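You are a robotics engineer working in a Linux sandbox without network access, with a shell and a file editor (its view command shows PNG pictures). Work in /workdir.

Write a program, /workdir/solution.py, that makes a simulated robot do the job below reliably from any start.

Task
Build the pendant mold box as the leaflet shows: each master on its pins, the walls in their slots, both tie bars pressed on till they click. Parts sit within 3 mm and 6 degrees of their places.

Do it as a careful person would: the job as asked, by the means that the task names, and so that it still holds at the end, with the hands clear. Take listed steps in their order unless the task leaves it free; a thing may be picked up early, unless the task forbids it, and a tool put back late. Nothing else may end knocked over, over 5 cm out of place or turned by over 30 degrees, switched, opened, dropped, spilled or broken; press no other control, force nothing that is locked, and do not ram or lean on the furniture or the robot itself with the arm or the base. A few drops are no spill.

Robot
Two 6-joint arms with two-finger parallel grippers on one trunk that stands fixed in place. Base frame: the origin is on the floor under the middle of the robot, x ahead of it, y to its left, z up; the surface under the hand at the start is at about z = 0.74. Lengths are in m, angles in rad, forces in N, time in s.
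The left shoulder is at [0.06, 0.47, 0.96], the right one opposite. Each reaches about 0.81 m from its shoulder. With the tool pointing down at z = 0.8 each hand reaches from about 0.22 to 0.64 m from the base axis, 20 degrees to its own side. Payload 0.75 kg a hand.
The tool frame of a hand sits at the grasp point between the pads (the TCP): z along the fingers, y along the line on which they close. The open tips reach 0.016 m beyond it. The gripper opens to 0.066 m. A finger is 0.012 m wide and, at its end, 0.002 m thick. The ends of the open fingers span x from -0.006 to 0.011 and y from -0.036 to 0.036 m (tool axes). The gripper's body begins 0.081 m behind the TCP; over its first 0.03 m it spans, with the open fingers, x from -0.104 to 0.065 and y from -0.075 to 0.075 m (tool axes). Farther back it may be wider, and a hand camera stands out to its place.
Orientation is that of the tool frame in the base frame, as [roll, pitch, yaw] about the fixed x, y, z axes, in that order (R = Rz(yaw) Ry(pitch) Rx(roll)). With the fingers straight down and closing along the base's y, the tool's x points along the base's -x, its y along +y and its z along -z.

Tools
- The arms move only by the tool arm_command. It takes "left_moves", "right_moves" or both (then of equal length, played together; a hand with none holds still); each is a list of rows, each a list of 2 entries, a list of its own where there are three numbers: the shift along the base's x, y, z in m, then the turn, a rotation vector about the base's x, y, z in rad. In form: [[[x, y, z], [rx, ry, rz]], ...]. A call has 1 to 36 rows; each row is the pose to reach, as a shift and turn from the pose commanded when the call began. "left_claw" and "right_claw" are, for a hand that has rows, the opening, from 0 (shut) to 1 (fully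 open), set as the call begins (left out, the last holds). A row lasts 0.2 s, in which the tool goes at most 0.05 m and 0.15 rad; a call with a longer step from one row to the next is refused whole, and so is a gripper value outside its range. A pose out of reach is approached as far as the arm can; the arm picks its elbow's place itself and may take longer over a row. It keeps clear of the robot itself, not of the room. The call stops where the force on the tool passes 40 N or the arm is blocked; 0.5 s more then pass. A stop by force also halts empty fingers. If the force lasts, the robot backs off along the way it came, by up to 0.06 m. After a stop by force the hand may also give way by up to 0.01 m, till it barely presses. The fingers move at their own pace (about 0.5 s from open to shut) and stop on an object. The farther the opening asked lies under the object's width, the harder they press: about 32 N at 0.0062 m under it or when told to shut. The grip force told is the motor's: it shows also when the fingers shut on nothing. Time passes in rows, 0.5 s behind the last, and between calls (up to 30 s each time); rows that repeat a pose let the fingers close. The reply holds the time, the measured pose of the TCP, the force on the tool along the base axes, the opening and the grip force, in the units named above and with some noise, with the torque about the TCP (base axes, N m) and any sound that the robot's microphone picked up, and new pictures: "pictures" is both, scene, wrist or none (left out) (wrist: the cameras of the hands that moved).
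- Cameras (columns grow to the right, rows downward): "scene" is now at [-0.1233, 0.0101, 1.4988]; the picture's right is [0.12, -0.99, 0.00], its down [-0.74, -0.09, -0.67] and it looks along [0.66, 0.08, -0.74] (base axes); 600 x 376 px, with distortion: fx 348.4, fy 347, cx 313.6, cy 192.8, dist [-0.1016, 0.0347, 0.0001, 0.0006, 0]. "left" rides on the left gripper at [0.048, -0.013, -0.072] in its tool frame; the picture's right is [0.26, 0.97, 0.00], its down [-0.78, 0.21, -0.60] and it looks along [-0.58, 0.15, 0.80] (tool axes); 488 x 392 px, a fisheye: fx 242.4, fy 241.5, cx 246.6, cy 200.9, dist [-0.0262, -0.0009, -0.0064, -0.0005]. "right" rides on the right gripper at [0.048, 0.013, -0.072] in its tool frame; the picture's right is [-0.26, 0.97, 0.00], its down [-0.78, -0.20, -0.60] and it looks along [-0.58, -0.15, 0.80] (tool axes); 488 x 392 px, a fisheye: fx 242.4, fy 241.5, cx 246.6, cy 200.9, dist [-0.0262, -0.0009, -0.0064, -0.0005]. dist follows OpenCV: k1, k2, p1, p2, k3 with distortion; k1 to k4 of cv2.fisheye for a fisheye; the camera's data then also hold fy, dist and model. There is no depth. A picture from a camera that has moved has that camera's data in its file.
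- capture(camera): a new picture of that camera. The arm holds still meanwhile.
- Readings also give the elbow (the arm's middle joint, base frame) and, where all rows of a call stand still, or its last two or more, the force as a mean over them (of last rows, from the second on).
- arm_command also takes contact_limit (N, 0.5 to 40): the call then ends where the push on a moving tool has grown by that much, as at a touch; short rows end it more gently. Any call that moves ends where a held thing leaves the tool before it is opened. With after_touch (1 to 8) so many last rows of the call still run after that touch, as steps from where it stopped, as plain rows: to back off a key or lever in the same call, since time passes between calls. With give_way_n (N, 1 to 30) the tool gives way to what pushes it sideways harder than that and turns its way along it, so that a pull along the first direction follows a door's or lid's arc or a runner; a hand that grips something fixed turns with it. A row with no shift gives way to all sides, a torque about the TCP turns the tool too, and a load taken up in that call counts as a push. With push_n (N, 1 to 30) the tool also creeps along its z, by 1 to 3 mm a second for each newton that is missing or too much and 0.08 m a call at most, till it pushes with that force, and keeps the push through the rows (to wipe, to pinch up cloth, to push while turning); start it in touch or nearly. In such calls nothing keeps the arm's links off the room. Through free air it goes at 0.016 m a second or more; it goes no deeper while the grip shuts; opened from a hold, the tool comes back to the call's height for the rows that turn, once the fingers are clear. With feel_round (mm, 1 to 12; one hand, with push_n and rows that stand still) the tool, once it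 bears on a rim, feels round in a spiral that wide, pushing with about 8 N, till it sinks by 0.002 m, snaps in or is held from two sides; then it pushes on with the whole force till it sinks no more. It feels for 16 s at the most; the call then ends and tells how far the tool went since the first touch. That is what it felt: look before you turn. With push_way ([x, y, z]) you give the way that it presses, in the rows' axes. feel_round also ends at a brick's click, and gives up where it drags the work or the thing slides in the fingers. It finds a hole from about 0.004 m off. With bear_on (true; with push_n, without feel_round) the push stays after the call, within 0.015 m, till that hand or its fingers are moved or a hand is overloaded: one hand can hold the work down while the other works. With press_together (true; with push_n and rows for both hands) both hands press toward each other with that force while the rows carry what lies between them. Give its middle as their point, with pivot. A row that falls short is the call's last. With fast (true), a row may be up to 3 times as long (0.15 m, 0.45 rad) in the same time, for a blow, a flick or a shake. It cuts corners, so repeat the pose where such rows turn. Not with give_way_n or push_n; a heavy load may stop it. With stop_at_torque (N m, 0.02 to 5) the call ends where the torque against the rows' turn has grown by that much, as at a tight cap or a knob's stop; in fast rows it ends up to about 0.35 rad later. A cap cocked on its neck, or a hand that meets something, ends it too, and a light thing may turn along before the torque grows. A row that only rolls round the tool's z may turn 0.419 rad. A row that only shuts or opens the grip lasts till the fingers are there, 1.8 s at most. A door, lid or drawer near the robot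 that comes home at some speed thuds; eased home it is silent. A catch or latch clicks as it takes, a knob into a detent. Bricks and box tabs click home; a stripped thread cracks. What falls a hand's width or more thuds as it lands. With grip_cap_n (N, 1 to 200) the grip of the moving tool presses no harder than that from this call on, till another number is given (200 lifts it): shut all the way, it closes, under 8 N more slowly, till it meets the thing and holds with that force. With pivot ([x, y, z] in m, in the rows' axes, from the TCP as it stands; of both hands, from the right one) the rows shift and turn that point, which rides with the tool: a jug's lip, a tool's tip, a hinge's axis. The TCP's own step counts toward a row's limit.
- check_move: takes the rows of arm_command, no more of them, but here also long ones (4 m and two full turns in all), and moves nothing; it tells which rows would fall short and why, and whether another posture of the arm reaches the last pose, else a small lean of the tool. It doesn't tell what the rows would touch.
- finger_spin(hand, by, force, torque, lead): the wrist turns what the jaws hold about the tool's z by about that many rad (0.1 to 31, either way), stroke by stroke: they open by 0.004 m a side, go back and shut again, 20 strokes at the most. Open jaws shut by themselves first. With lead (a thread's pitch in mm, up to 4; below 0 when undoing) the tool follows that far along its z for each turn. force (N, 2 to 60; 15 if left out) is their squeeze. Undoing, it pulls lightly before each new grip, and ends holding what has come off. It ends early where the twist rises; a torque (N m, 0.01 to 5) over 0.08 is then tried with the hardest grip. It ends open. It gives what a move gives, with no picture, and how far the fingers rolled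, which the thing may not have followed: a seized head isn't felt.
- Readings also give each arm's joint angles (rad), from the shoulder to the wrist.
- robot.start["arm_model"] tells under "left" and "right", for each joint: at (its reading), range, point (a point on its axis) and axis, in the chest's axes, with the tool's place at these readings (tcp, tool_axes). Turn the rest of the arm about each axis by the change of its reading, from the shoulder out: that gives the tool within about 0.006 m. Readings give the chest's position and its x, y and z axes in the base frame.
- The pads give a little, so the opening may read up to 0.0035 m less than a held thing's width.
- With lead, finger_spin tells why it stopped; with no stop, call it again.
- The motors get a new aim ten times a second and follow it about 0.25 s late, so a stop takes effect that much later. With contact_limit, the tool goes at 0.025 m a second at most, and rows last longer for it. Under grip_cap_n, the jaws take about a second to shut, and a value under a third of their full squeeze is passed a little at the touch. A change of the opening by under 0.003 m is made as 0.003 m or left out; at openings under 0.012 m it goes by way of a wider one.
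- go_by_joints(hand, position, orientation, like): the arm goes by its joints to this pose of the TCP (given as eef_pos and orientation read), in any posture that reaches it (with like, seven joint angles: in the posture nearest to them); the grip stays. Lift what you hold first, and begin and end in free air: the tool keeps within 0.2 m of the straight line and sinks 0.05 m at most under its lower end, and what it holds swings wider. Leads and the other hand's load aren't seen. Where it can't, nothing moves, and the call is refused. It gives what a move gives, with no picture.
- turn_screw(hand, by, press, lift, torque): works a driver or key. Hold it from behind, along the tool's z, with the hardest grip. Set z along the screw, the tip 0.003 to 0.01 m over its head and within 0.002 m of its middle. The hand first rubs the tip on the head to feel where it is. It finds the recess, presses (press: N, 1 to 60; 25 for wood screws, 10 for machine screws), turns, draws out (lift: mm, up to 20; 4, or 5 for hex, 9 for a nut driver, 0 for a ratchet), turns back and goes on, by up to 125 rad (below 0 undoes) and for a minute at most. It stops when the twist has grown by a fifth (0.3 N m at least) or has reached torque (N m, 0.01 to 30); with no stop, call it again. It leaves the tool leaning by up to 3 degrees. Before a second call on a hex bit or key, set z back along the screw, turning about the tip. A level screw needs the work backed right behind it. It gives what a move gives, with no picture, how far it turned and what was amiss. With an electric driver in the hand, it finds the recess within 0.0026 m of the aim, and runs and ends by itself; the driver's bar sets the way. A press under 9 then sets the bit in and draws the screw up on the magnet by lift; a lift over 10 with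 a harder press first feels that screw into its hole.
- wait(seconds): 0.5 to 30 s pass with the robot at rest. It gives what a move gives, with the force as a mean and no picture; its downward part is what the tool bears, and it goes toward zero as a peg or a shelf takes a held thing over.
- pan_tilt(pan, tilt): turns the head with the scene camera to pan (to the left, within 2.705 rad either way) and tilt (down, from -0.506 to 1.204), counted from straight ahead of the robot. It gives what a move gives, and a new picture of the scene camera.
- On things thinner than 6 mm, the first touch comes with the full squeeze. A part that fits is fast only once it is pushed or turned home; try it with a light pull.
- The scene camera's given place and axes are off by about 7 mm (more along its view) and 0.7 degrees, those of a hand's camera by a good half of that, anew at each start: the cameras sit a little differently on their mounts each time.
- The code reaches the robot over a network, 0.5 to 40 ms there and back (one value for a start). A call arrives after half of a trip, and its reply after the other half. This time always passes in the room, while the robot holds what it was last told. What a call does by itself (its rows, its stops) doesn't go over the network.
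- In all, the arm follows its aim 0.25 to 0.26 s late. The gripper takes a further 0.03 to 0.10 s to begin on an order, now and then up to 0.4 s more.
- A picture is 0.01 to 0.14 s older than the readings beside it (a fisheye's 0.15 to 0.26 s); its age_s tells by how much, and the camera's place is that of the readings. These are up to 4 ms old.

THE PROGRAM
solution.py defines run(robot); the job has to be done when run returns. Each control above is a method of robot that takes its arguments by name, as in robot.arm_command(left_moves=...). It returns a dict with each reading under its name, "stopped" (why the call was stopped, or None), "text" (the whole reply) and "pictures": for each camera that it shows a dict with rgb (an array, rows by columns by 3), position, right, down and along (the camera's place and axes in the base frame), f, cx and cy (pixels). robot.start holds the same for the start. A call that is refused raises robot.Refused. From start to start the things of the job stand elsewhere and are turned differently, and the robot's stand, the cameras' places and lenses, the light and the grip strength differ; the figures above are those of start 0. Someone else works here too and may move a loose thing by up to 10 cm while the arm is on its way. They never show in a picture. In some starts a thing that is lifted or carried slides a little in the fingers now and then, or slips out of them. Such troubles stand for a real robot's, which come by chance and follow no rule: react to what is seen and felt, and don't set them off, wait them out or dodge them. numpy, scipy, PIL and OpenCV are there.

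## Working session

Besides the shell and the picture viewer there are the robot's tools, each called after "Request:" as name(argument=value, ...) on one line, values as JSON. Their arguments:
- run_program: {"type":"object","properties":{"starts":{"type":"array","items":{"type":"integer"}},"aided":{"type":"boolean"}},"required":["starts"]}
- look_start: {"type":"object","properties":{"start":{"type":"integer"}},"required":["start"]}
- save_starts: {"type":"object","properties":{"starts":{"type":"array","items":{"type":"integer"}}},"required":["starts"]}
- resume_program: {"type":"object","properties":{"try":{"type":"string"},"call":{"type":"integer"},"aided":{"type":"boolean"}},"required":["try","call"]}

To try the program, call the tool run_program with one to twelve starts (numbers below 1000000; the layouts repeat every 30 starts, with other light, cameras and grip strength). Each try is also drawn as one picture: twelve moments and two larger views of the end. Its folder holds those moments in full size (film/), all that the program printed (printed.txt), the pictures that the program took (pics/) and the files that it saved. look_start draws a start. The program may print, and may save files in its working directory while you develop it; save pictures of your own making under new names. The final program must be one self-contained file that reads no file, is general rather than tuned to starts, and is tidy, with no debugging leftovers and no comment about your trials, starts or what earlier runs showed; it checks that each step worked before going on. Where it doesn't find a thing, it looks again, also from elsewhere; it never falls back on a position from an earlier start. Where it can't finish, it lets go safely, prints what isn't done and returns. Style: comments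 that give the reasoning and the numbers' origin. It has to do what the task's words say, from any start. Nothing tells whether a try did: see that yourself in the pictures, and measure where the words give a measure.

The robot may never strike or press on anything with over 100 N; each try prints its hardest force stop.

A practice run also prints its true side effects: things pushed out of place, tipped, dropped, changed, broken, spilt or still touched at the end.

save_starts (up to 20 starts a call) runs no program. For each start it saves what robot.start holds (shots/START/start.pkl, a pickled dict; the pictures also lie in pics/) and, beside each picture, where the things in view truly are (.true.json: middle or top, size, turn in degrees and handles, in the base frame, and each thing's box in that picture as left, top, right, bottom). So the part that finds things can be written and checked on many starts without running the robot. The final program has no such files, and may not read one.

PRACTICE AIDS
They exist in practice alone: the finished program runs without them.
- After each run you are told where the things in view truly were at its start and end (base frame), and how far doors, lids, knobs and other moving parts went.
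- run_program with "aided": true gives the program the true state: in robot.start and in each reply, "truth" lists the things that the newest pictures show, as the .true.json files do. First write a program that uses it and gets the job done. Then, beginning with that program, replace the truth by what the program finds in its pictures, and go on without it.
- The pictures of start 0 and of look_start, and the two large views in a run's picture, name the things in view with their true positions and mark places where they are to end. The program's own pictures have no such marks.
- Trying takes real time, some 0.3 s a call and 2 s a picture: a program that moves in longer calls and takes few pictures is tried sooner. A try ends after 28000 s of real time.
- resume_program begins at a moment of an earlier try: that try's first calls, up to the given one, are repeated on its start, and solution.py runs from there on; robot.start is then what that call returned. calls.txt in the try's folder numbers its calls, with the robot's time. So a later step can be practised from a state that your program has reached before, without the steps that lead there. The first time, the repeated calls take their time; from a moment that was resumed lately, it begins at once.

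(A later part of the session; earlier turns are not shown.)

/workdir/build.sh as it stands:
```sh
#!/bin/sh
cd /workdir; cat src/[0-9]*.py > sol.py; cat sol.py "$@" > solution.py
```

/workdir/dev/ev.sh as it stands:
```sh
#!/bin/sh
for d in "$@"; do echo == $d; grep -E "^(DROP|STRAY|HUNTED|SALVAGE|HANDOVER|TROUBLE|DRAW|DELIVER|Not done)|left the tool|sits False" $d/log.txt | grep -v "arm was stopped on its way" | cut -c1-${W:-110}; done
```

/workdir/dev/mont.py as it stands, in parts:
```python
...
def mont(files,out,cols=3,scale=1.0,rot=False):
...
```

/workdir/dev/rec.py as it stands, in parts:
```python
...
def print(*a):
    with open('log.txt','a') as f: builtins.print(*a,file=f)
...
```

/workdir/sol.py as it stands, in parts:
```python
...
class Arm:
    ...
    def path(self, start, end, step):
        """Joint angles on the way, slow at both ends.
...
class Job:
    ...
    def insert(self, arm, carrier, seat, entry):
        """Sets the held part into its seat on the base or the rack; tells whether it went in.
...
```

View /workdir/runs/033_start403/film.png

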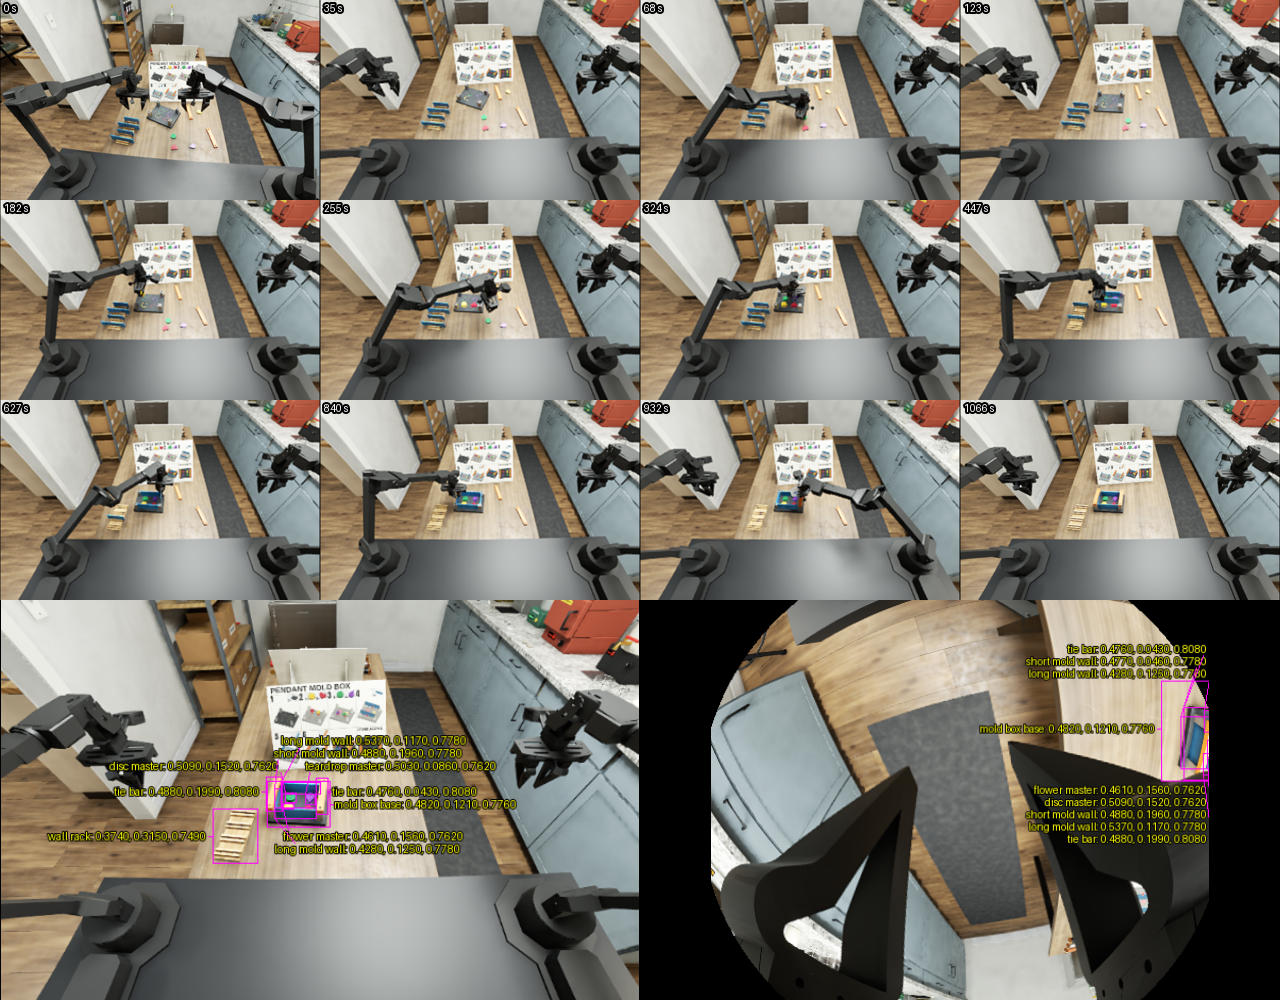

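```bash
cd /workdir && ls runs/033_start401/pics | head -8; ls runs/033_start401/pics | wc -l; grep -c capture runs/033_start401/calls.txt; cat dev/mont.py; for s in 401:50 401:62 403:300 403:326 403:332 403:344 403:465 408:100 409:18 409:359; do d=${s%:*}; n=${s#*:}; echo "== $s: $(sed -n "$((n-4)),$((n+4))p" runs/033_start$d/calls.txt | awk '{printf "%s:%s:%s ", $1,$2,substr($4,1,3)}')"; done
```

```text
000_left.json
000_left.png
000_right.json
000_right.png
000_scene.json
000_scene.png
004_scene.json
004_scene.png
242
117
import sys,cv2,numpy as np
def mont(files,out,cols=3,scale=1.0,rot=False):
    ims=[]
    for f in files:
        im=cv2.imread(f) if isinstance(f,str) else f
        if rot: im=im[::-1,::-1].copy()
        if scale!=1: im=cv2.resize(im,None,fx=scale,fy=scale,interpolation=cv2.INTER_CUBIC)
        if isinstance(f,str): cv2.putText(im,f.split('/')[-1][:-4],(5,20),0,0.6,(0,255,255),2)
        ims.append(im)
    h=max(i.shape[0] for i in ims); w=max(i.shape[1] for i in ims)
    ims=[cv2.copyMakeBorder(i,0,h-i.shape[0],0,w-i.shape[1],0) for i in ims]
    while len(ims)%cols: ims.append(np.zeros_like(ims[0]))
    cv2.imwrite(out,np.vstack([np.hstack(ims[i:i+cols]) for i in range(0,len(ims),cols)]))
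if __name__=='__main__':
    out,cols,scale,rot=sys.argv[1:5]
    mont(sys.argv[5:],out,int(cols),float(scale),int(rot))
== 401:50: 46:126.6:arm 47:126.6:cap 48:129.1:arm 49:129.1:cap 50:134.0:wai 51:136.9:arm 52:144.8:arm 53:145.7:arm 54:150.3:arm 
== 401:62: 58:154.3:cap 59:156.3:arm 60:158.2:arm 61:160.9:arm 62:163.4:wai 63:165.1:arm 64:165.2:cap 65:170.1:arm 66:171.5:arm 
== 403:300: 296:563.7:arm 297:563.7:cap 298:568.6:arm 299:568.6:cap 300:574.4:wai 301:576.1:arm 302:576.1:cap 303:581.6:arm 304:582.9:arm 
== 403:326: 322:622.0:arm 323:622.0:cap 324:627.2:arm 325:627.2:cap 326:632.8:wai 327:634.3:arm 328:634.3:cap 329:644.5:arm 330:648.0:arm 
== 403:332: 328:634.3:cap 329:644.5:arm 330:648.0:arm 331:648.0:cap 332:654.2:wai 333:654.2:cap 334:661.7:arm 335:661.7:cap 336:667.6:arm 
== 403:344: 340:676.0:arm 341:677.5:arm 342:679.4:arm 343:679.4:cap 344:683.2:wai 345:685.7:arm 346:692.4:arm 347:696.0:arm 348:696.0:cap 
== 403:465: 461:911.1:arm 462:912.2:arm 463:913.4:arm 464:915.1:arm 465:917.6:wai 466:919.7:arm 467:922.8:arm 468:922.9:cap 469:925.9:arm 
== 408:100: 96:208.0:cap 97:210.5:arm 98:211.8:arm 99:211.8:cap 100:216.9:wai 101:219.8:arm 102:223.2:arm 103:223.2:cap 104:225.4:arm 
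== 409:18: 14:66.4:arm 15:66.4:cap 16:68.9:arm 17:68.9:cap 18:72.4:wai 19:75.4:arm 20:81.3:arm 21:88.0:arm 22:92.8:arm 
== 409:359: 355:693.9:cap 356:696.1:arm 357:697.6:arm 358:699.2:arm 359:701.7:wai 360:704.5:arm 361:706.2:arm 362:706.3:cap 363:709.6:arm 
```

```bash
cd /workdir && p() { ls runs/033_start$1/pics/$(printf %03d $2)_*.png; }; python3 dev/mont.py v/m1.png 4 0.8 0 $(p 403 297) $(p 403 299) $(p 403 302) $(p 403 323) $(p 403 325) $(p 403 328) $(p 403 331) $(p 403 333) $(p 403 335) $(p 403 343) $(p 403 348) $(p 403 468); ls runs/033_start401/pics/0[4-6]*png runs/033_start408/pics/{09,10}*png runs/033_start409/pics/{01,02,35,36}*png runs/033_start403/pics/4[56]*png | sed 's/.*start//; s/pics.//' | tr '\n' ' '
```

```text
401/041_right.png 401/046_left.png 401/048_left.png 401/058_left.png 401/061_left.png 401/064_left.png 403/450_left.png 403/454_left.png 403/466_left.png 408/090_right.png 408/093_right.png 408/098_right.png 408/100_right.png 408/102_right.png 408/108_right.png 409/011_left.png 409/015_right.png 409/018_right.png 409/021_right.png 409/023_right.png 409/354_left.png 409/357_right.png 409/359_right.png 409/363_right.png 409/365_right.png 409/368_right.png ls: cannot access 'runs/033_start403/pics/297_*.png': No such file or directory
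ls: cannot access 'runs/033_start403/pics/302_*.png': No such file or directory
ls: cannot access 'runs/033_start403/pics/323_*.png': No such file or directory
ls: cannot access 'runs/033_start403/pics/325_*.png': No such file or directory
ls: cannot access 'runs/033_start403/pics/331_*.png': No such file or directory
ls: cannot access 'runs/033_start403/pics/333_*.png': No such file or directory
ls: cannot access 'runs/033_start403/pics/335_*.png': No such file or directory
ls: cannot access 'runs/033_start403/pics/343_*.png': No such file or directory
ls: cannot access 'runs/033_start403/pics/348_*.png': No such file or directory
ls: cannot access 'runs/033_start403/pics/468_*.png': No such file or directory
```

View /workdir/v/m1.png

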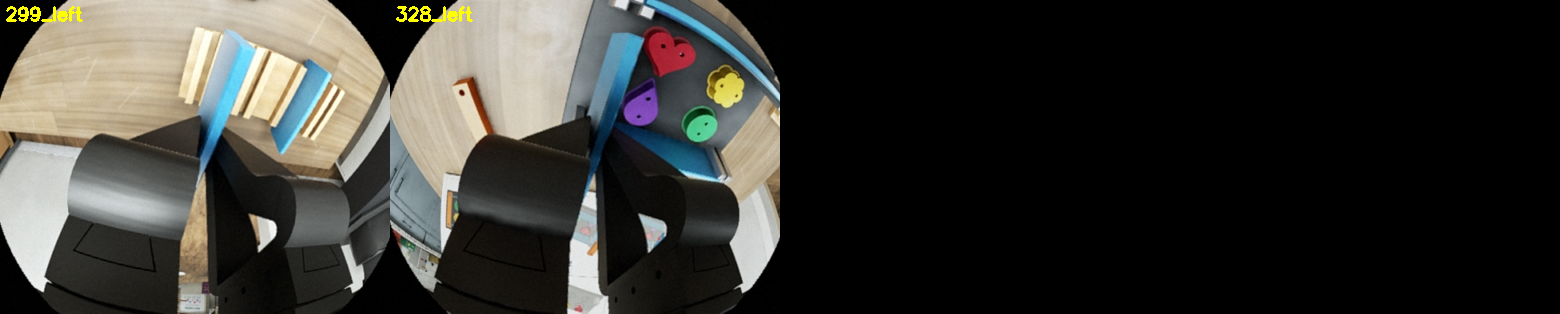

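```bash
cd /workdir && cat > dev/around.py <<'E'
import sys,glob,re
sys.path.insert(0,'dev')
from mont import mont
out=sys.argv[1]; files=[]
for spec in sys.argv[2:]:
    d,n=spec.split(':'); n=int(n)
    calls=[l.split() for l in open(f'runs/{d}/calls.txt')]
    caps=[int(c[0]) for c in calls if c[3] in('capture','pan_tilt')]
    pics=sorted(f for f in glob.glob(f'runs/{d}/pics/*.png') if not f.split('/')[-1].startswith('000'))
    if len(caps)!=len(pics): print(d,len(caps),len(pics))
    k=sum(c<n for c in caps)
    files+=pics[k-2:k+2]
mont(files,out,4,0.75,False)
E
python3 dev/around.py v/m1.png 033_start403:300 033_start403:326 033_start403:332 033_start403:344 033_start403:465; python3 dev/around.py v/m2.png 033_start401:50 033_start401:62 033_start408:100 033_start409:18 033_start409:359
```

```text
(no output)
```

View /workdir/v/m1.png

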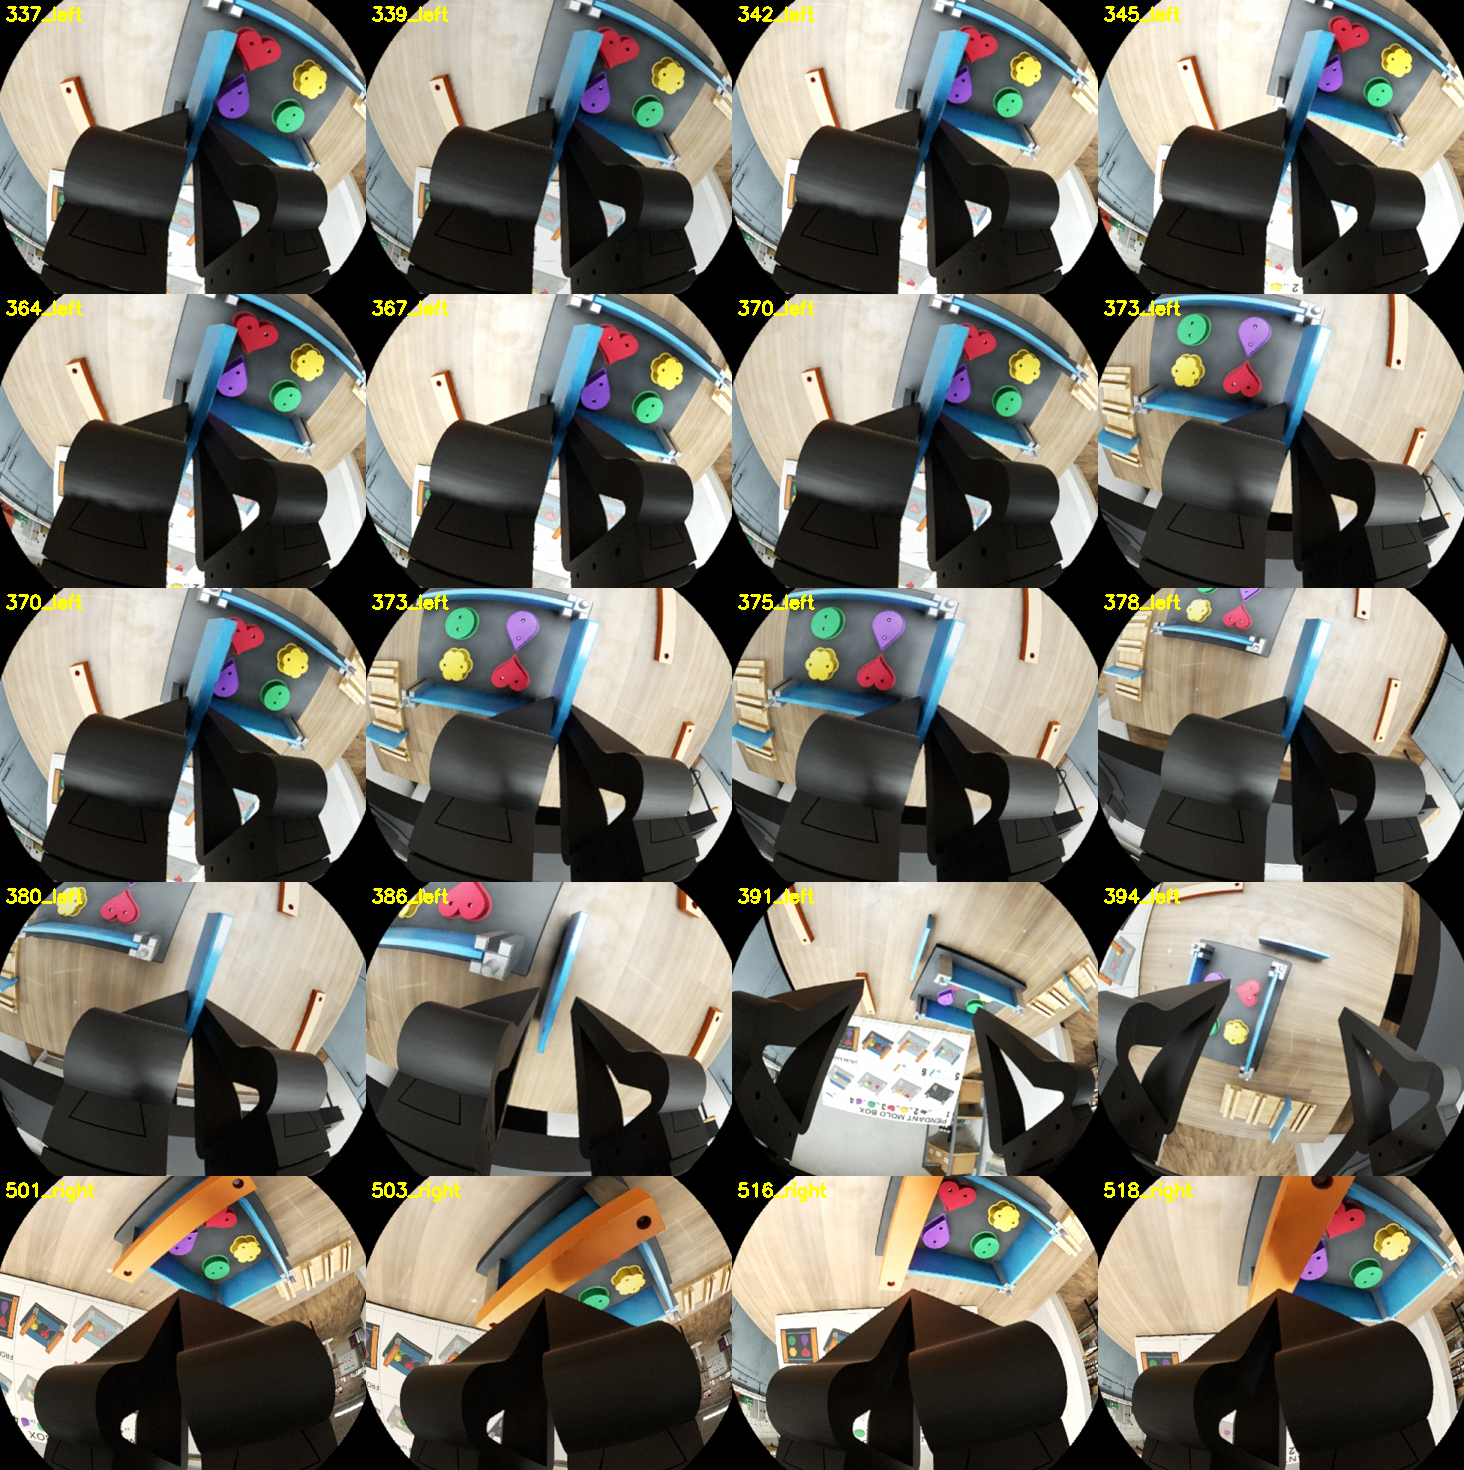

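View /workdir/v/m2.png

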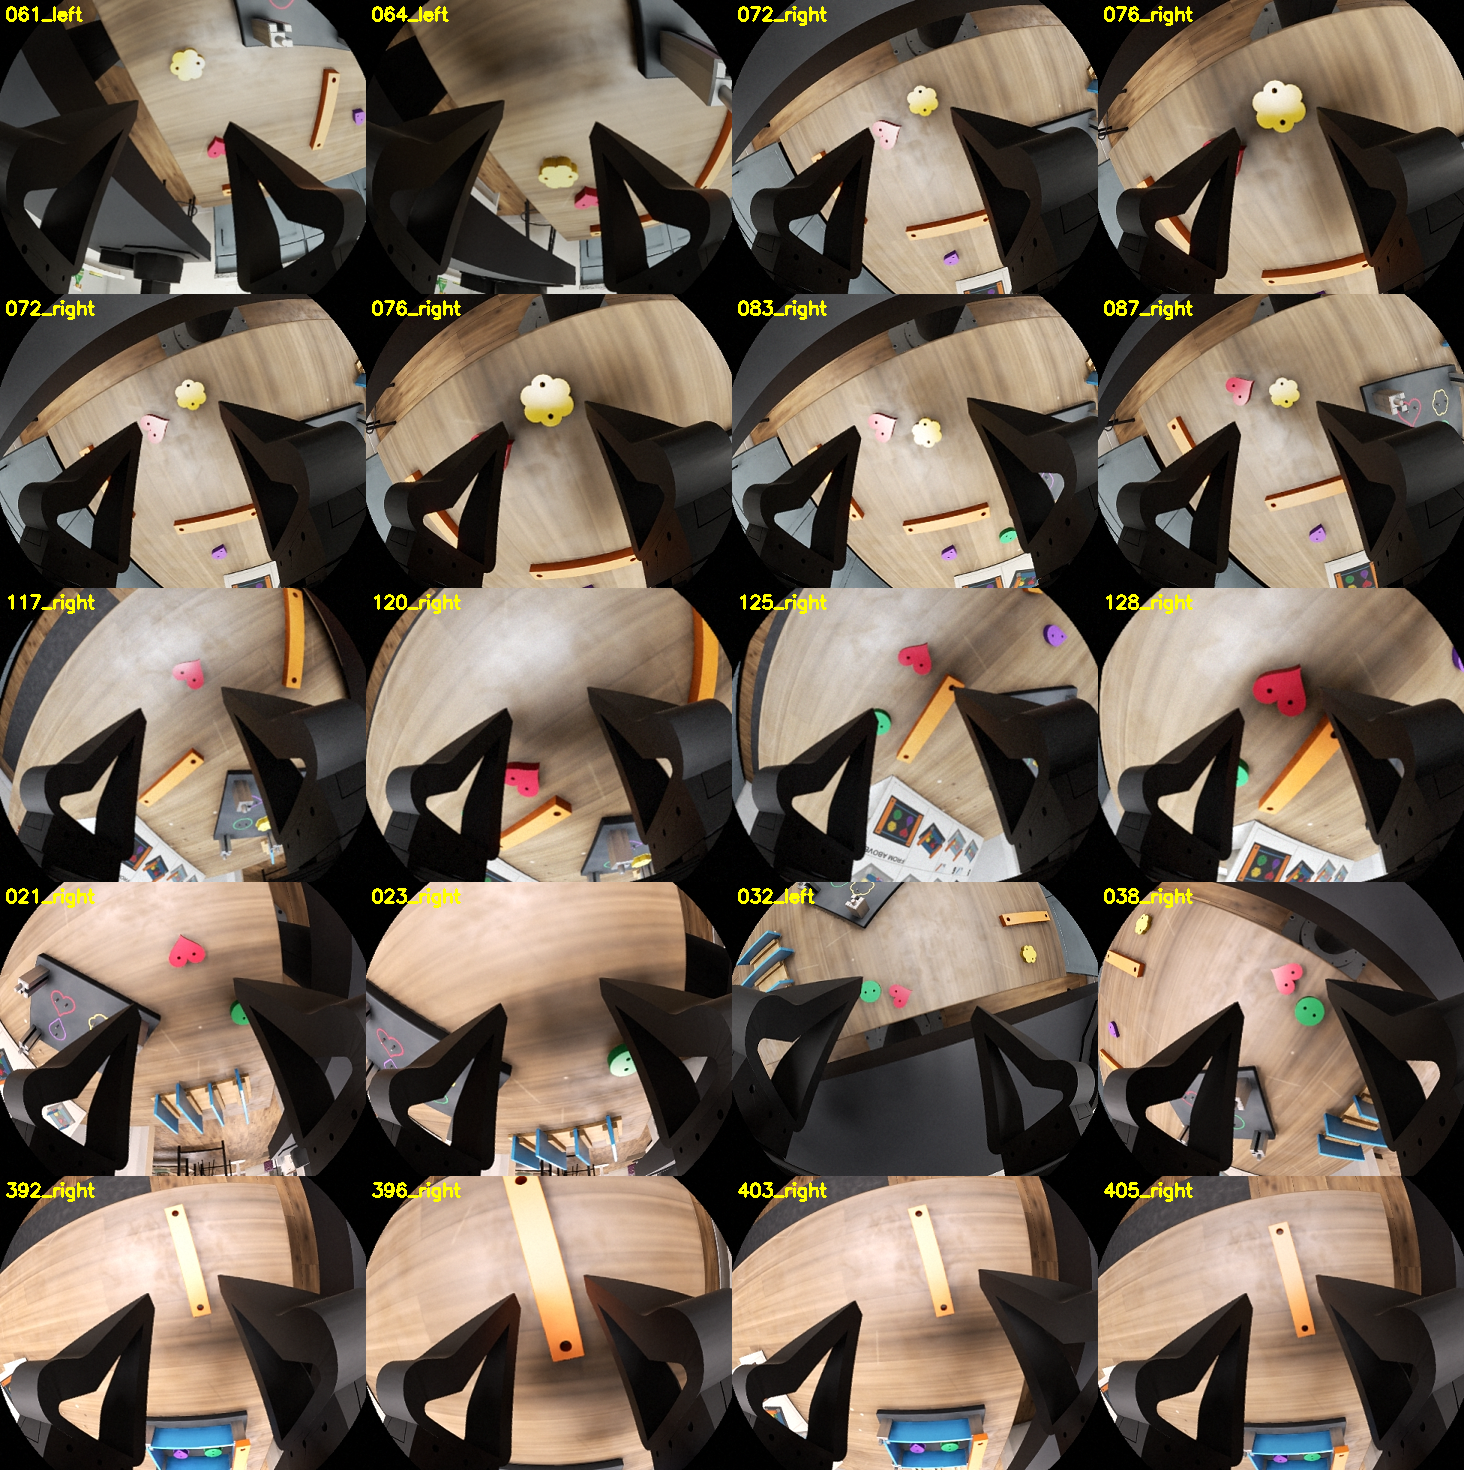

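```bash
cd /workdir && cp solution.py final_033.py && ./build.sh dev/rec.py && cat dev/rec.py | head -120
```

```text
# ======== development recorder
import pickle,time,traceback,copy,io
np.set_printoptions(linewidth=200,suppress=True)
U6=np.r_[[MM]*3,[DEG]*3]
import sys,types,builtins
_m=types.ModuleType('sol')
for _k,_v in list(globals().items()):
    if isinstance(_v,type) and _v.__module__==__name__: _v.__module__='sol';setattr(_m,_k,_v)
sys.modules['sol']=_m
def print(*a):
    with open('log.txt','a') as f: builtins.print(*a,file=f)
class Rec:
    n=0;job=None;looks=0;last=''
class Proxy:
    def __init__(s,r): s.__dict__['r']=r
    def __getattr__(s,k):
        v=getattr(s.r,k)
        if k in('start','Refused'): return v
        def call(**kw):
            Rec.n+=1;rep=v(**kw)
            if k=='arm_command':
                Rec.last=rep['text']
                extra=[l for l in rep['text'].split('\n') if not l.startswith(('time','left_','right_','chest','head pan','left joints','right joints','stops so far'))]
                extra=[l for l in extra if l!='stopped=None']
                if extra or rep['stopped']: print('   [%d] %s | %s'%(Rec.n,' / '.join(extra)[:400],'S' if rep['stopped'] else '-'))
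            return rep
        return call
def overlay(m,view,sc=2):
    P=view.picture;im=cv2.resize(P.rgb[...,::-1],None,fx=sc,fy=sc,interpolation=cv2.INTER_CUBIC)
    for t in [t for t in m.loose() if t.known]+([view.eye.held] if view.eye.held else []):
        e,s=m.shape(t)
        if not len(e): continue
        T=inv(view.eye.camera())@m.pose(t);e=visible_edges(P,T,e,s,m.screens(view.eye,t))
        for u in P.project(apply(T,e.point)): cv2.circle(im,tuple(int(v) for v in np.round((u*sc+(sc-1)/2)*8)),5,(0,255,0) if t in view.seen else (0,0,255),-1,cv2.LINE_AA,3)
    return im
class Pk(pickle.Pickler):
    def persistent_id(s,o):
        if isinstance(o,Proxy): return 'robot'
        if isinstance(o,Model): return o.name
def dump(o,name):
    with open(name,'wb') as f: Pk(f).dump(o)
FITS=[]
_locate=locate
def locate(*a,**k):
    f=_locate(*a,**k);FITS.append((a[1],a[2],f));return f
def fitline(thing):
    if not FITS: return ''
    T,C,f=FITS[-1];d=to_vector(inv(T)@f.T)
    return '%s sh%.2f m%.0f d%s'%(thing.model.name[:5],f.share,d@np.linalg.inv(C)@d,(d/U6).round(1))
LINES=[]
_obs=Map.observe
def observe(s,view,thing,*a):
    FITS.clear();r=_obs(s,view,thing,*a)
    if r is False or r and (thing is s.base and view.eye.held or a): LINES.append(('LOST ' if r is False else 'found ' if a else '')+fitline(thing))
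    return r
Map.observe=observe
_held=Map.observe_held
def observe_held(s,view):
    FITS.clear();p=view.eye.held;old=p.seat;r=_held(s,view)
    LINES.append('held %s sh%s d%s'%(p.model.name[:5],'/'.join('%.2f'%((f[2].share+f[2].plain)/2) for f in FITS),(to_vector(inv(old)@p.seat)/U6).round(1)));return r
Map.observe_held=observe_held
_cap=Map.capture
def capture(s,eye):
    v=_cap(s,eye);Rec.looks+=1
    if SAVE:
        g=[(a,a.glances) for a in(s.left,s.right)]
        for a,_ in g: a.glances=[0]*5
        P=copy.copy(v.picture);P.smooth=None;P.blocked=None;P.rgb=cv2.imencode('.png',P.rgb)[1]
        dump((s,eye,P),'look%03d.pkl'%Rec.looks)
        for a,x in g: a.glances=x
    return v
Map.capture=capture
_look=Map.look
def look(s,eye,*a):
    LINES.clear();t0=time.process_time();v=_look(s,eye,*a)
    print('  L%d[%d] %s %.1fs seen:%s | %s'%(Rec.looks,Rec.n,eye.name[0],time.process_time()-t0,','.join(sorted(t.model.name[:2] for t in v.seen)),' | '.join(LINES)))
    if SAVE: cv2.imwrite('look%03d.jpg'%Rec.looks,overlay(s,v),[cv2.IMWRITE_JPEG_QUALITY,88])
    return v
Map.look=look
def trace(tag,arm,d=None,lag=0):
    if d is None: d=change(arm.reading,arm.command)
    print('  %s[%d] %s lag%.1f F%s gap%.1f'%(tag,Rec.n,(d/U6).round(1),lag*1000,arm.force.round(0),arm.gap*1000))
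_latch=Job.latch
def latch(s,bar): print('LATCH[%d]'%Rec.n);return _latch(s,bar)
Job.latch=latch
def wrapstep(name):
    f=getattr(Job,name)
    def g(s,plan,*a,**k):
        if isinstance(plan,Arm): print('%s[%d] %s %s'%(name.upper(),Rec.n,plan.name,plan.held.model.name))
        else: print('%s[%d] %s %s at %s merit %.1f lean %.0f width %.0f'%('SALVAGE' if plan.part.askew or plan.part.model is not plan.part.kind else name.upper(),Rec.n,plan.arm.name,plan.part.model.name,s.world.pose(plan.part)[:2,3].round(3),plan.merit,np.arccos(-plan.grasp[2,2])/DEG,plan.width*1000))
        return f(s,plan,*a,**k)
    setattr(Job,name,g)
for _n in('pick','insert','set_down','drag','deliver'): wrapstep(_n)
_survey=Job.survey
def survey(s): print('SURVEY[%d]'%Rec.n,[t.model.name for t in s.world.missing()][:4]);return _survey(s)
Job.survey=survey
_sits=Map.sits
def sits(s,view,part):
    FITS.clear();r=_sits(s,view,part);print('  sits',r,fitline(part));return r
Map.sits=sits
def rpy(T): return '%s rpy%s'%((T[:3,3]*1000).round(0),Rotation.from_matrix(T[:3,:3]).as_euler('xyz',True).round(0))
_fs=Map.find_stray
def find_stray(s,view,part):
    LINES.clear();t0=time.process_time();_fs(s,view,part)
    print('STRAY L%d %.0fs'%(Rec.looks,time.process_time()-t0),part.model.name,rpy(s.pose(part)) if part.known else 'none',' | '.join(LINES))
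    if SAVE and part.known: cv2.imwrite('look%03d.jpg'%Rec.looks,overlay(s,view),[cv2.IMWRITE_JPEG_QUALITY,88])
Map.find_stray=find_stray
_hunt=Job.hunt
def hunt(s,t): print('HUNT[%d]'%Rec.n,t.model.name,t.spot.round(3));_hunt(s,t);print('HUNTED L%d'%Rec.looks,t.model.name,t.known and rpy(s.world.pose(t)),t.askew)
Job.hunt=hunt
_ho=Job.hand_over
def hand_over(s,giver,plan,up): print('HANDOVER[%d] L%d'%(Rec.n,Rec.looks),giver.name,'merit %.1f'%plan.merit,rpy(plan.goal),'grip',(inv(plan.part.seat)[:3,3]*1000).round(0),(plan.grasp[:3,3]*1000).round(0));_ho(s,giver,plan,up)
Job.hand_over=hand_over
CALLS=[]
_read=Arm.read
def read(s,rep): _read(s,rep);s.torque=np.array(rep[s.name+'_wrist_torque'])
Arm.read=read
_send=Arm.send
```

Request:
run_program(starts=[403,401,409])

```text
start 403: the program ran to its end; ended at 976 s after 541 calls; force stops 0; side effects: none; picture: runs/034_start403/film.png
truly, at the start (base frame, m): mold box base middle [0.528, 0.101, 0.776], turned 67.0 degrees; heart master middle [0.294, 0.016, 0.746], turned 103.0 degrees; flower master middle [0.583, -0.146, 0.745], turned 141.0 degrees; teardrop master middle [0.306, -0.089, 0.746], turned 23.0 degrees; disc master middle [0.366, 0.025, 0.746], turned 103.0 degrees; long mold wall middle [0.303, 0.322, 0.77], turned -96.0 degrees; short mold wall middle [0.353, 0.317, 0.77], turned -96.0 degrees; long mold wall middle [0.403, 0.312, 0.77], turned -96.0 degrees; short mold wall middle [0.452, 0.306, 0.77], turned -96.0 degrees; tie bar middle [0.578, -0.074, 0.747], turned 101.0 degrees; tie bar middle [0.374, -0.208, 0.747], turned 104.0 degrees; wall rack middle [0.378, 0.314, 0.749], turned -96.0 degrees
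truly, at the end (base frame, m): mold box base middle [0.484, 0.125, 0.776], turned 86.0 degrees; heart master middle [0.459, 0.094, 0.762], turned 86.0 degrees; flower master middle [0.463, 0.16, 0.762], turned 85.0 degrees; teardrop master middle [0.505, 0.09, 0.762], turned 86.0 degrees; disc master middle [0.511, 0.156, 0.762], turned -94.0 degrees; long mold wall middle [0.429, 0.129, 0.778], turned 86.0 degrees; short mold wall middle [0.49, 0.2, 0.778], turned 175.0 degrees; long mold wall middle [0.539, 0.121, 0.778], turned 86.0 degrees; short mold wall middle [0.479, 0.05, 0.778], turned 176.0 degrees; tie bar middle [0.478, 0.047, 0.808], turned -94.0 degrees; tie bar middle [0.49, 0.203, 0.808], turned 86.0 degrees; wall rack middle [0.373, 0.315, 0.749], turned -96.0 degrees
END placed 10 latched 2 calls 541 looks 148 real 1009s cpu 158s

start 401: the program ran to its end; ended at 767 s after 449 calls; force stops 0; side effects: none; picture: runs/034_start401/film.png
truly, at the start (base frame, m): mold box base middle [0.41, 0.018, 0.776], turned 92.0 degrees; heart master middle [0.275, -0.194, 0.746], turned -176.0 degrees; flower master middle [0.269, -0.068, 0.746], turned 177.0 degrees; teardrop master middle [0.532, -0.191, 0.746], turned 58.0 degrees; disc master middle [0.534, -0.079, 0.746], turned 124.0 degrees; long mold wall middle [0.284, 0.181, 0.77], turned -68.0 degrees; short mold wall middle [0.33, 0.2, 0.77], turned -68.0 degrees; long mold wall middle [0.376, 0.218, 0.77], turned -68.0 degrees; short mold wall middle [0.423, 0.237, 0.77], turned -68.0 degrees; tie bar middle [0.329, -0.31, 0.747], turned -88.0 degrees; tie bar middle [0.443, -0.172, 0.747], turned -4.0 degrees; wall rack middle [0.353, 0.209, 0.749], turned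 -68.0 degrees; pendant mold box leaflet middle [0.729, 0.001, 0.873], turned -88.0 degrees
truly, at the end (base frame, m): mold box base middle [0.421, 0.029, 0.776], turned 82.0 degrees; heart master middle [0.393, 0.0, 0.762], turned 82.0 degrees; flower master middle [0.402, 0.065, 0.762], turned -98.0 degrees; teardrop master middle [0.439, -0.007, 0.762], turned 82.0 degrees; disc master middle [0.449, 0.058, 0.762], turned 84.0 degrees; long mold wall middle [0.475, 0.02, 0.778], turned 82.0 degrees; short mold wall middle [0.431, 0.103, 0.778], turned -8.0 degrees; long mold wall middle [0.366, 0.036, 0.778], turned 82.0 degrees; short mold wall middle [0.41, -0.045, 0.778], turned 172.0 degrees; tie bar middle [0.432, 0.106, 0.808], turned 82.0 degrees; tie bar middle [0.409, -0.048, 0.808], turned -98.0 degrees; wall rack middle [0.352, 0.209, 0.749], turned -68.0 degrees
END placed 10 latched 2 calls 449 looks 116 real 787s cpu 103s

start 409: the program ran to its end; ended at 1052 s after 543 calls; force stops 0; side effects: none; picture: runs/034_start409/film.png
truly, at the start (base frame, m): mold box base middle [0.482, -0.061, 0.776], turned 130.0 degrees; heart master middle [0.313, -0.11, 0.746], turned 0.0 degrees; flower master middle [0.262, -0.312, 0.745], turned -154.0 degrees; teardrop master middle [0.483, -0.33, 0.746], turned -17.0 degrees; disc master middle [0.262, -0.017, 0.746], turned -6.0 degrees; long mold wall middle [0.276, 0.156, 0.77], turned -85.0 degrees; short mold wall middle [0.326, 0.16, 0.77], turned -85.0 degrees; long mold wall middle [0.376, 0.164, 0.77], turned -85.0 degrees; short mold wall middle [0.426, 0.168, 0.77], turned -85.0 degrees; tie bar middle [0.337, -0.338, 0.747], turned -174.0 degrees; tie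 bar middle [0.587, -0.332, 0.747], turned 8.0 degrees; wall rack middle [0.351, 0.162, 0.749], turned -85.0 degrees
truly, at the end (base frame, m): mold box base middle [0.36, -0.013, 0.776], turned -179.0 degrees; heart master middle [0.394, -0.035, 0.762], turned -179.0 degrees; flower master middle [0.328, -0.037, 0.762], turned -179.0 degrees; teardrop master middle [0.393, 0.011, 0.762], turned -179.0 degrees; disc master middle [0.327, 0.011, 0.762], turned -179.0 degrees; long mold wall middle [0.36, 0.042, 0.778], turned -179.0 degrees; short mold wall middle [0.285, -0.014, 0.778], turned 91.0 degrees; long mold wall middle [0.36, -0.068, 0.778], turned -179.0 degrees; short mold wall middle [0.435, -0.012, 0.778], turned 90.0 degrees; tie bar middle [0.438, -0.012, 0.808], turned 1.0 degrees; tie bar middle [0.282, -0.013, 0.808], turned 1.0 degrees; wall rack middle [0.35, 0.162, 0.749], turned -85.0 degrees
END placed 10 latched 2 calls 543 looks 141 real 1144s cpu 222s
```

```bash
cd /workdir && cp final_033.py solution.py && W=150 dev/ev.sh runs/034_*; grep -n -E "^(PICK|INSERT|SET_DOWN|DELIVER|LATCH)" runs/034_start403/log.txt | tail -14 | cut -c1-120
```

```text
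== runs/034_start401
   [33] heard: thud / stopped in row 13 (left hand): the held thing left the tool; the commanded pose is now the measured one | S
   [402] heard: thud / stopped in row 12 (left hand): the held thing left the tool; the commanded pose is now the measured one | S
== runs/034_start403
TROUBLE[215] the teardrop master did not go in
   [494] stopped in row 7 (left hand): the held thing left the tool; the commanded pose is now the measured one | S
== runs/034_start409
TROUBLE[309] the short wall has swung in the fingers
DELIVER[311] left short wall
  sits False short sh0.60 m5 d[ 0.  -0.6 -0.1  0.4 -0.2  4.1]
  sits False short sh0.80 m12 d[-0.   2.   0.2 -1.6 -0.3  4.4]
TROUBLE[410] the short wall does not sit in its place
STRAY L107 13s short wall [334. -33. 768.] rpy[-20.  28.  97.] 
STRAY L108 11s short wall [289. -29. 771.] rpy[-4. 25. 90.] 
HUNTED L109 short wall [290. -29. 782.] rpy[-3. 30. 90.] True
SALVAGE[418] left short wall at [ 0.29  -0.029] merit 3.7 lean 11 width 5
DELIVER[429] left short wall
   [501] stopped in row 10 (right hand): the held thing left the tool; the commanded pose is now the measured one | S
208:INSERT[326] left short wall
229:PICK[350] left short wall at [0.353 0.314] merit 3.9 lean 9 width 5
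233:INSERT[363] left short wall
260:PICK[393] right tie bar at [ 0.373 -0.213] merit 8.9 lean 9 width 22
264:SET_DOWN[404] right tie bar
267:PICK[412] left tie bar at [ 0.297 -0.06 ] merit 3.5 lean 9 width 22
271:INSERT[423] left tie bar
294:LATCH[452]
299:PICK[462] right tie bar at [ 0.577 -0.079] merit 8.4 lean 18 width 22
303:SET_DOWN[475] right tie bar
306:PICK[483] left tie bar at [ 0.361 -0.019] merit 3.5 lean 9 width 22
312:PICK[498] left tie bar at [ 0.363 -0.063] merit 3.0 lean 18 width 22
316:INSERT[507] left tie bar
336:LATCH[529]
```

```bash
cd /workdir && awk '/INSERT\[29[0-9]\]|INSERT\[30[0-9]\]/{f=1} f{print} /TROUBLE\[410\]/{exit}' runs/034_start409/log.txt | cut -c1-210 | head -120
```

```text
(no output)
```

```bash
cd /workdir && awk '/INSERT.*teardrop/{f=1} f{print} /TROUBLE\[215\]/{exit}' runs/034_start403/log.txt | cut -c1-200 | head -70
```

```text
INSERT[150] left teardrop master
  L46[152] l 0.8s seen:ba,te,ti | held teard sh0.81 d[ 0. -0.  0. -0.  0. -0.] | base sh0.86 m5 d[ 3.6  1.5  4.1  0.7 -0.2  0.3]
  L47[154] l 0.2s seen:ba,te,ti | held teard sh0.84 d[-0.   0.   0.  -0.1  0.  -0. ] | base sh0.88 m2 d[-0.2  0.6  0.3  0.4 -0.1  0.1]
  L48[156] l 0.5s seen:ba,te | held teard sh0.76/0.78 d[-0.  -0.   0.1 -0.1 -0.  -0. ] | base sh0.89 m6 d[ 0.8  0.8  0.1  0.4 -0.2  0.3]
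  hover[156] [ 0.3 -1.  11.6 -0.1 -0.4 -0.1] lag0.0 F[ 0. -0. -1.] gap27.5
  down[157] [ 0.1 -1.3  6.4 -0.1 -0.3 -0.1] lag-0.0 F[-2.  2.  1.] gap27.5
  down[158] [ 0.9 -1.8  5.3 -0.4 -0.4 -0.3] lag0.1 F[-3.  2.  2.] gap27.5
  down[159] [ 1.1 -1.7  5.2 -0.4 -0.4 -0.2] lag1.3 F[-1.  1.  4.] gap27.5
  down[160] [ 1.1 -1.7  5.2 -0.3 -0.4 -0. ] lag3.5 F[-2.  2.  7.] gap27.5
  L49[161] l 0.5s seen:ba,te | held teard sh0.77/0.82 d[-0.   0.   0.  -0.1  0.  -0. ] | base sh0.90 m4 d[-0.7 -0.7 -0.1  0.   0.   0.1]
  borne[161] [ 0.5 -1.   5.3 -0.2 -0.5 -0.1] lag0.0 F[-2.  2.  7.] gap27.5
  L50[163] l 0.5s seen:ba,te | held teard sh0.80/0.83 d[ 0.   0.   0.  -0.1  0.  -0. ] | base sh0.88 m1 d[ 0.1 -0.3  0.1  0.1 -0.1  0. ]
  L51[167] l 0.5s seen:ba,te | held teard sh0.79/0.83 d[-0.  -0.   0.  -0.1 -0.  -0. ] | base sh0.88 m1 d[ 0.3  0.2  0.   0.1 -0.2  0.1]
  hover[167] [ 0.2  0.1 11.1  0.1 -0.2 -0.1] lag0.0 F[ 0.  0. -0.] gap27.5
  down[168] [-0.5 -1.4  5.6 -0.2  0.1 -0.2] lag-0.0 F[-4.  2.  2.] gap27.5
  down[169] [ 0.6 -2.4  5.5 -0.5 -0.3 -0.3] lag-0.0 F[-1. -0.  5.] gap27.5
  down[170] [ 0.6 -2.3  5.5 -0.7 -0.3 -0.2] lag2.2 F[-2. -1.  6.] gap27.5
  L52[171] l 0.5s seen:ba,te | held teard sh0.76/0.81 d[ 0.  -0.   0.  -0.1 -0.   0. ] | base sh0.88 m0 d[-0.3 -0.1 -0.1  0.   0.  -0. ]
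  borne[171] [ 0.6 -2.   5.5 -0.6 -0.3 -0.1] lag0.0 F[-2. -1.  6.] gap27.5
  L53[173] l 0.5s seen:ba,te | held teard sh0.78/0.82 d[ 0.   0.   0.  -0.1  0.  -0. ] | base sh0.88 m0 d[-0.1 -0.   0.1  0.   0.   0. ]
  L54[175] l 0.2s seen:ba,te | held teard sh0.83 d[-0.  -0.   0.  -0.1  0.  -0. ] | base sh0.90 m0 d[-0.  -0.2  0.1  0.  -0.   0. ]
  hover[175] [-0.5 -0.4 11.6 -0.1 -0.1 -0.3] lag0.0 F[ 1.  0. -0.] gap27.5
  down[176] [-1.1 -0.1  5.6 -0.3 -0.1 -0.4] lag-0.0 F[-0. -0.  3.] gap27.5
  down[177] [-1.   0.3  5.6 -0.   0.1 -0.2] lag-0.0 F[-3.  3.  4.] gap27.5
  down[178] [ 0.4 -1.1  5.4 -0.3 -0.4  0. ] lag2.3 F[-2.  1.  9.] gap27.5
  L55[179] l 0.2s seen:ba,te | held teard sh0.82 d[-0.  0. -0. -0.  0. -0.] | base sh0.90 m1 d[-0.1  0.1 -0.1  0.  -0.1  0.1]
  borne[179] [ 0.5 -1.   5.5 -0.4 -0.5 -0. ] lag0.0 F[-2.  1.  9.] gap27.5
  L56[181] l 0.2s seen:ba,te | held teard sh0.83 d[ 0.  -0.   0.  -0.1  0.   0. ] | base sh0.88 m0 d[ 0.1 -0.   0.1  0.   0.  -0. ]
  L57[184] l 0.5s seen:ba,te | held teard sh0.81 d[-0. -0. -0. -0.  0.  0.] | base sh0.88 m1 d[ 0.4  0.8 -0.3  0.1 -0.1  0.1]
  hover[184] [ 1.4 -2.3 10.7 -0.4 -0.5 -0.1] lag0.0 F[-0. -0. -0.] gap27.5
  down[185] [ 0.1 -1.2  6.2 -0.1  0.  -0. ] lag-0.0 F[-3.  3.  1.] gap27.5
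  down[186] [ 1.2 -2.3  5.9 -0.3 -0.4 -0.1] lag0.8 F[-3.  2.  5.] gap27.5
  L58[187] l 0.8s seen:ba,te | held teard sh0.80/0.81 d[ 0.  0. -0. -0.  0.  0.] | base sh0.88 m1 d[-0.3 -0.6  0.2 -0.1 -0.  -0. ]
  borne[187] [ 0.7 -2.   5.6 -0.2 -0.3 -0. ] lag0.0 F[-3.  2.  5.] gap27.5
  L59[189] l 0.4s seen:ba,te | held teard sh0.83 d[ 0.  0.  0. -0.  0. -0.] | base sh0.88 m0 d[-0.1 -0.2  0.1 -0.   0.   0.1]
  L60[191] l 0.2s seen:ba,te | held teard sh0.81 d[-0. -0.  0. -0.  0. -0.] | base sh0.91 m7 d[-1.1 -1.2 -0.  -0.1  0.3 -0.1]
  hover[191] [-0.7  1.2 11.3  0.1  0.1 -0.1] lag0.0 F[ 2. -1. -0.] gap27.5
  down[192] [ 0.7  0.9  5.5  0.1 -0.1 -0.2] lag-0.0 F[-2.  3.  1.] gap27.5
  down[193] [ 2.3 -1.   5.2 -0.7 -0.6  0.1] lag-0.0 F[-3.  2.  3.] gap27.5
  down[194] [ 2.3 -0.6  5.2 -0.5 -0.5 -0. ] lag2.1 F[-1.  1.  5.] gap27.5
  down[195] [ 2.2 -0.3  5.1 -0.2 -0.5 -0.1] lag4.3 F[0. 0. 8.] gap27.5
  L61[196] l 0.2s seen:ba,te | held teard sh0.82 d[-0.  0. -0. -0.  0. -0.] | base sh0.89 m5 d[ 1.2  1.3 -0.3  0.1 -0.2 -0. ]
  borne[196] [ 3.3 -1.5  5.6 -0.5 -0.7 -0.1] lag0.0 F[0. 0. 8.] gap27.5
  L62[198] l 0.5s seen:ba,te | held teard sh0.80/0.81 d[ 0.  0. -0. -0.  0. -0.] | base sh0.88 m0 d[ 0.  -0.5  0.2 -0.1  0.1 -0. ]
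  L63[201] l 0.4s seen:ba,te | held teard sh0.84 d[-0. -0.  0. -0.  0. -0.] | base sh0.86 m2 d[-0.5  0.1 -0.7 -0.1  0.1 -0.1]
  hover[201] [ 0.1  0.2 11.1  0.  -0.2  0. ] lag0.0 F[ 2. -3. -1.] gap27.5
  down[202] [-1.4  1.6  6.4  0.1  0.   0.2] lag-0.0 F[-1.  0.  4.] gap27.5
  down[203] [-0.2  0.1  6.4  0.  -0.   0.1] lag0.6 F[-3.  3.  3.] gap27.5
  down[204] [ 0.5 -1.   6.2 -0.3 -0.3  0. ] lag2.9 F[ 2. -1.  9.] gap27.5
  L64[205] l 0.2s seen:ba,te | held teard sh0.81 d[-0.  0. -0. -0.  0. -0.] | base sh0.88 m2 d[ 0.4  0.1  0.7  0.1 -0.2  0.1]
  borne[205] [ 0.5 -1.4  5.6 -0.3 -0.4 -0. ] lag0.0 F[ 2. -1.  9.] gap27.5
  L65[207] l 0.2s seen:ba,te | held teard sh0.83 d[ 0. -0.  0. -0.  0. -0.] | base sh0.88 m0 d[-0.1  0.2  0.1  0.1  0.  -0. ]
SET_DOWN[207] left teardrop master
  L66[209] l 1.0s seen:ba,te,ti | held teard sh0.77/0.77 d[-0.  -0.1 -0.  -0.  -0.   0. ] | base sh0.85 m2 d[-1.8 -3.   1.3 -0.6  0.3 -0.1]
  L67[215] l 1.0s seen:ba,te | 
TROUBLE[215] the teardrop master did not go in
```

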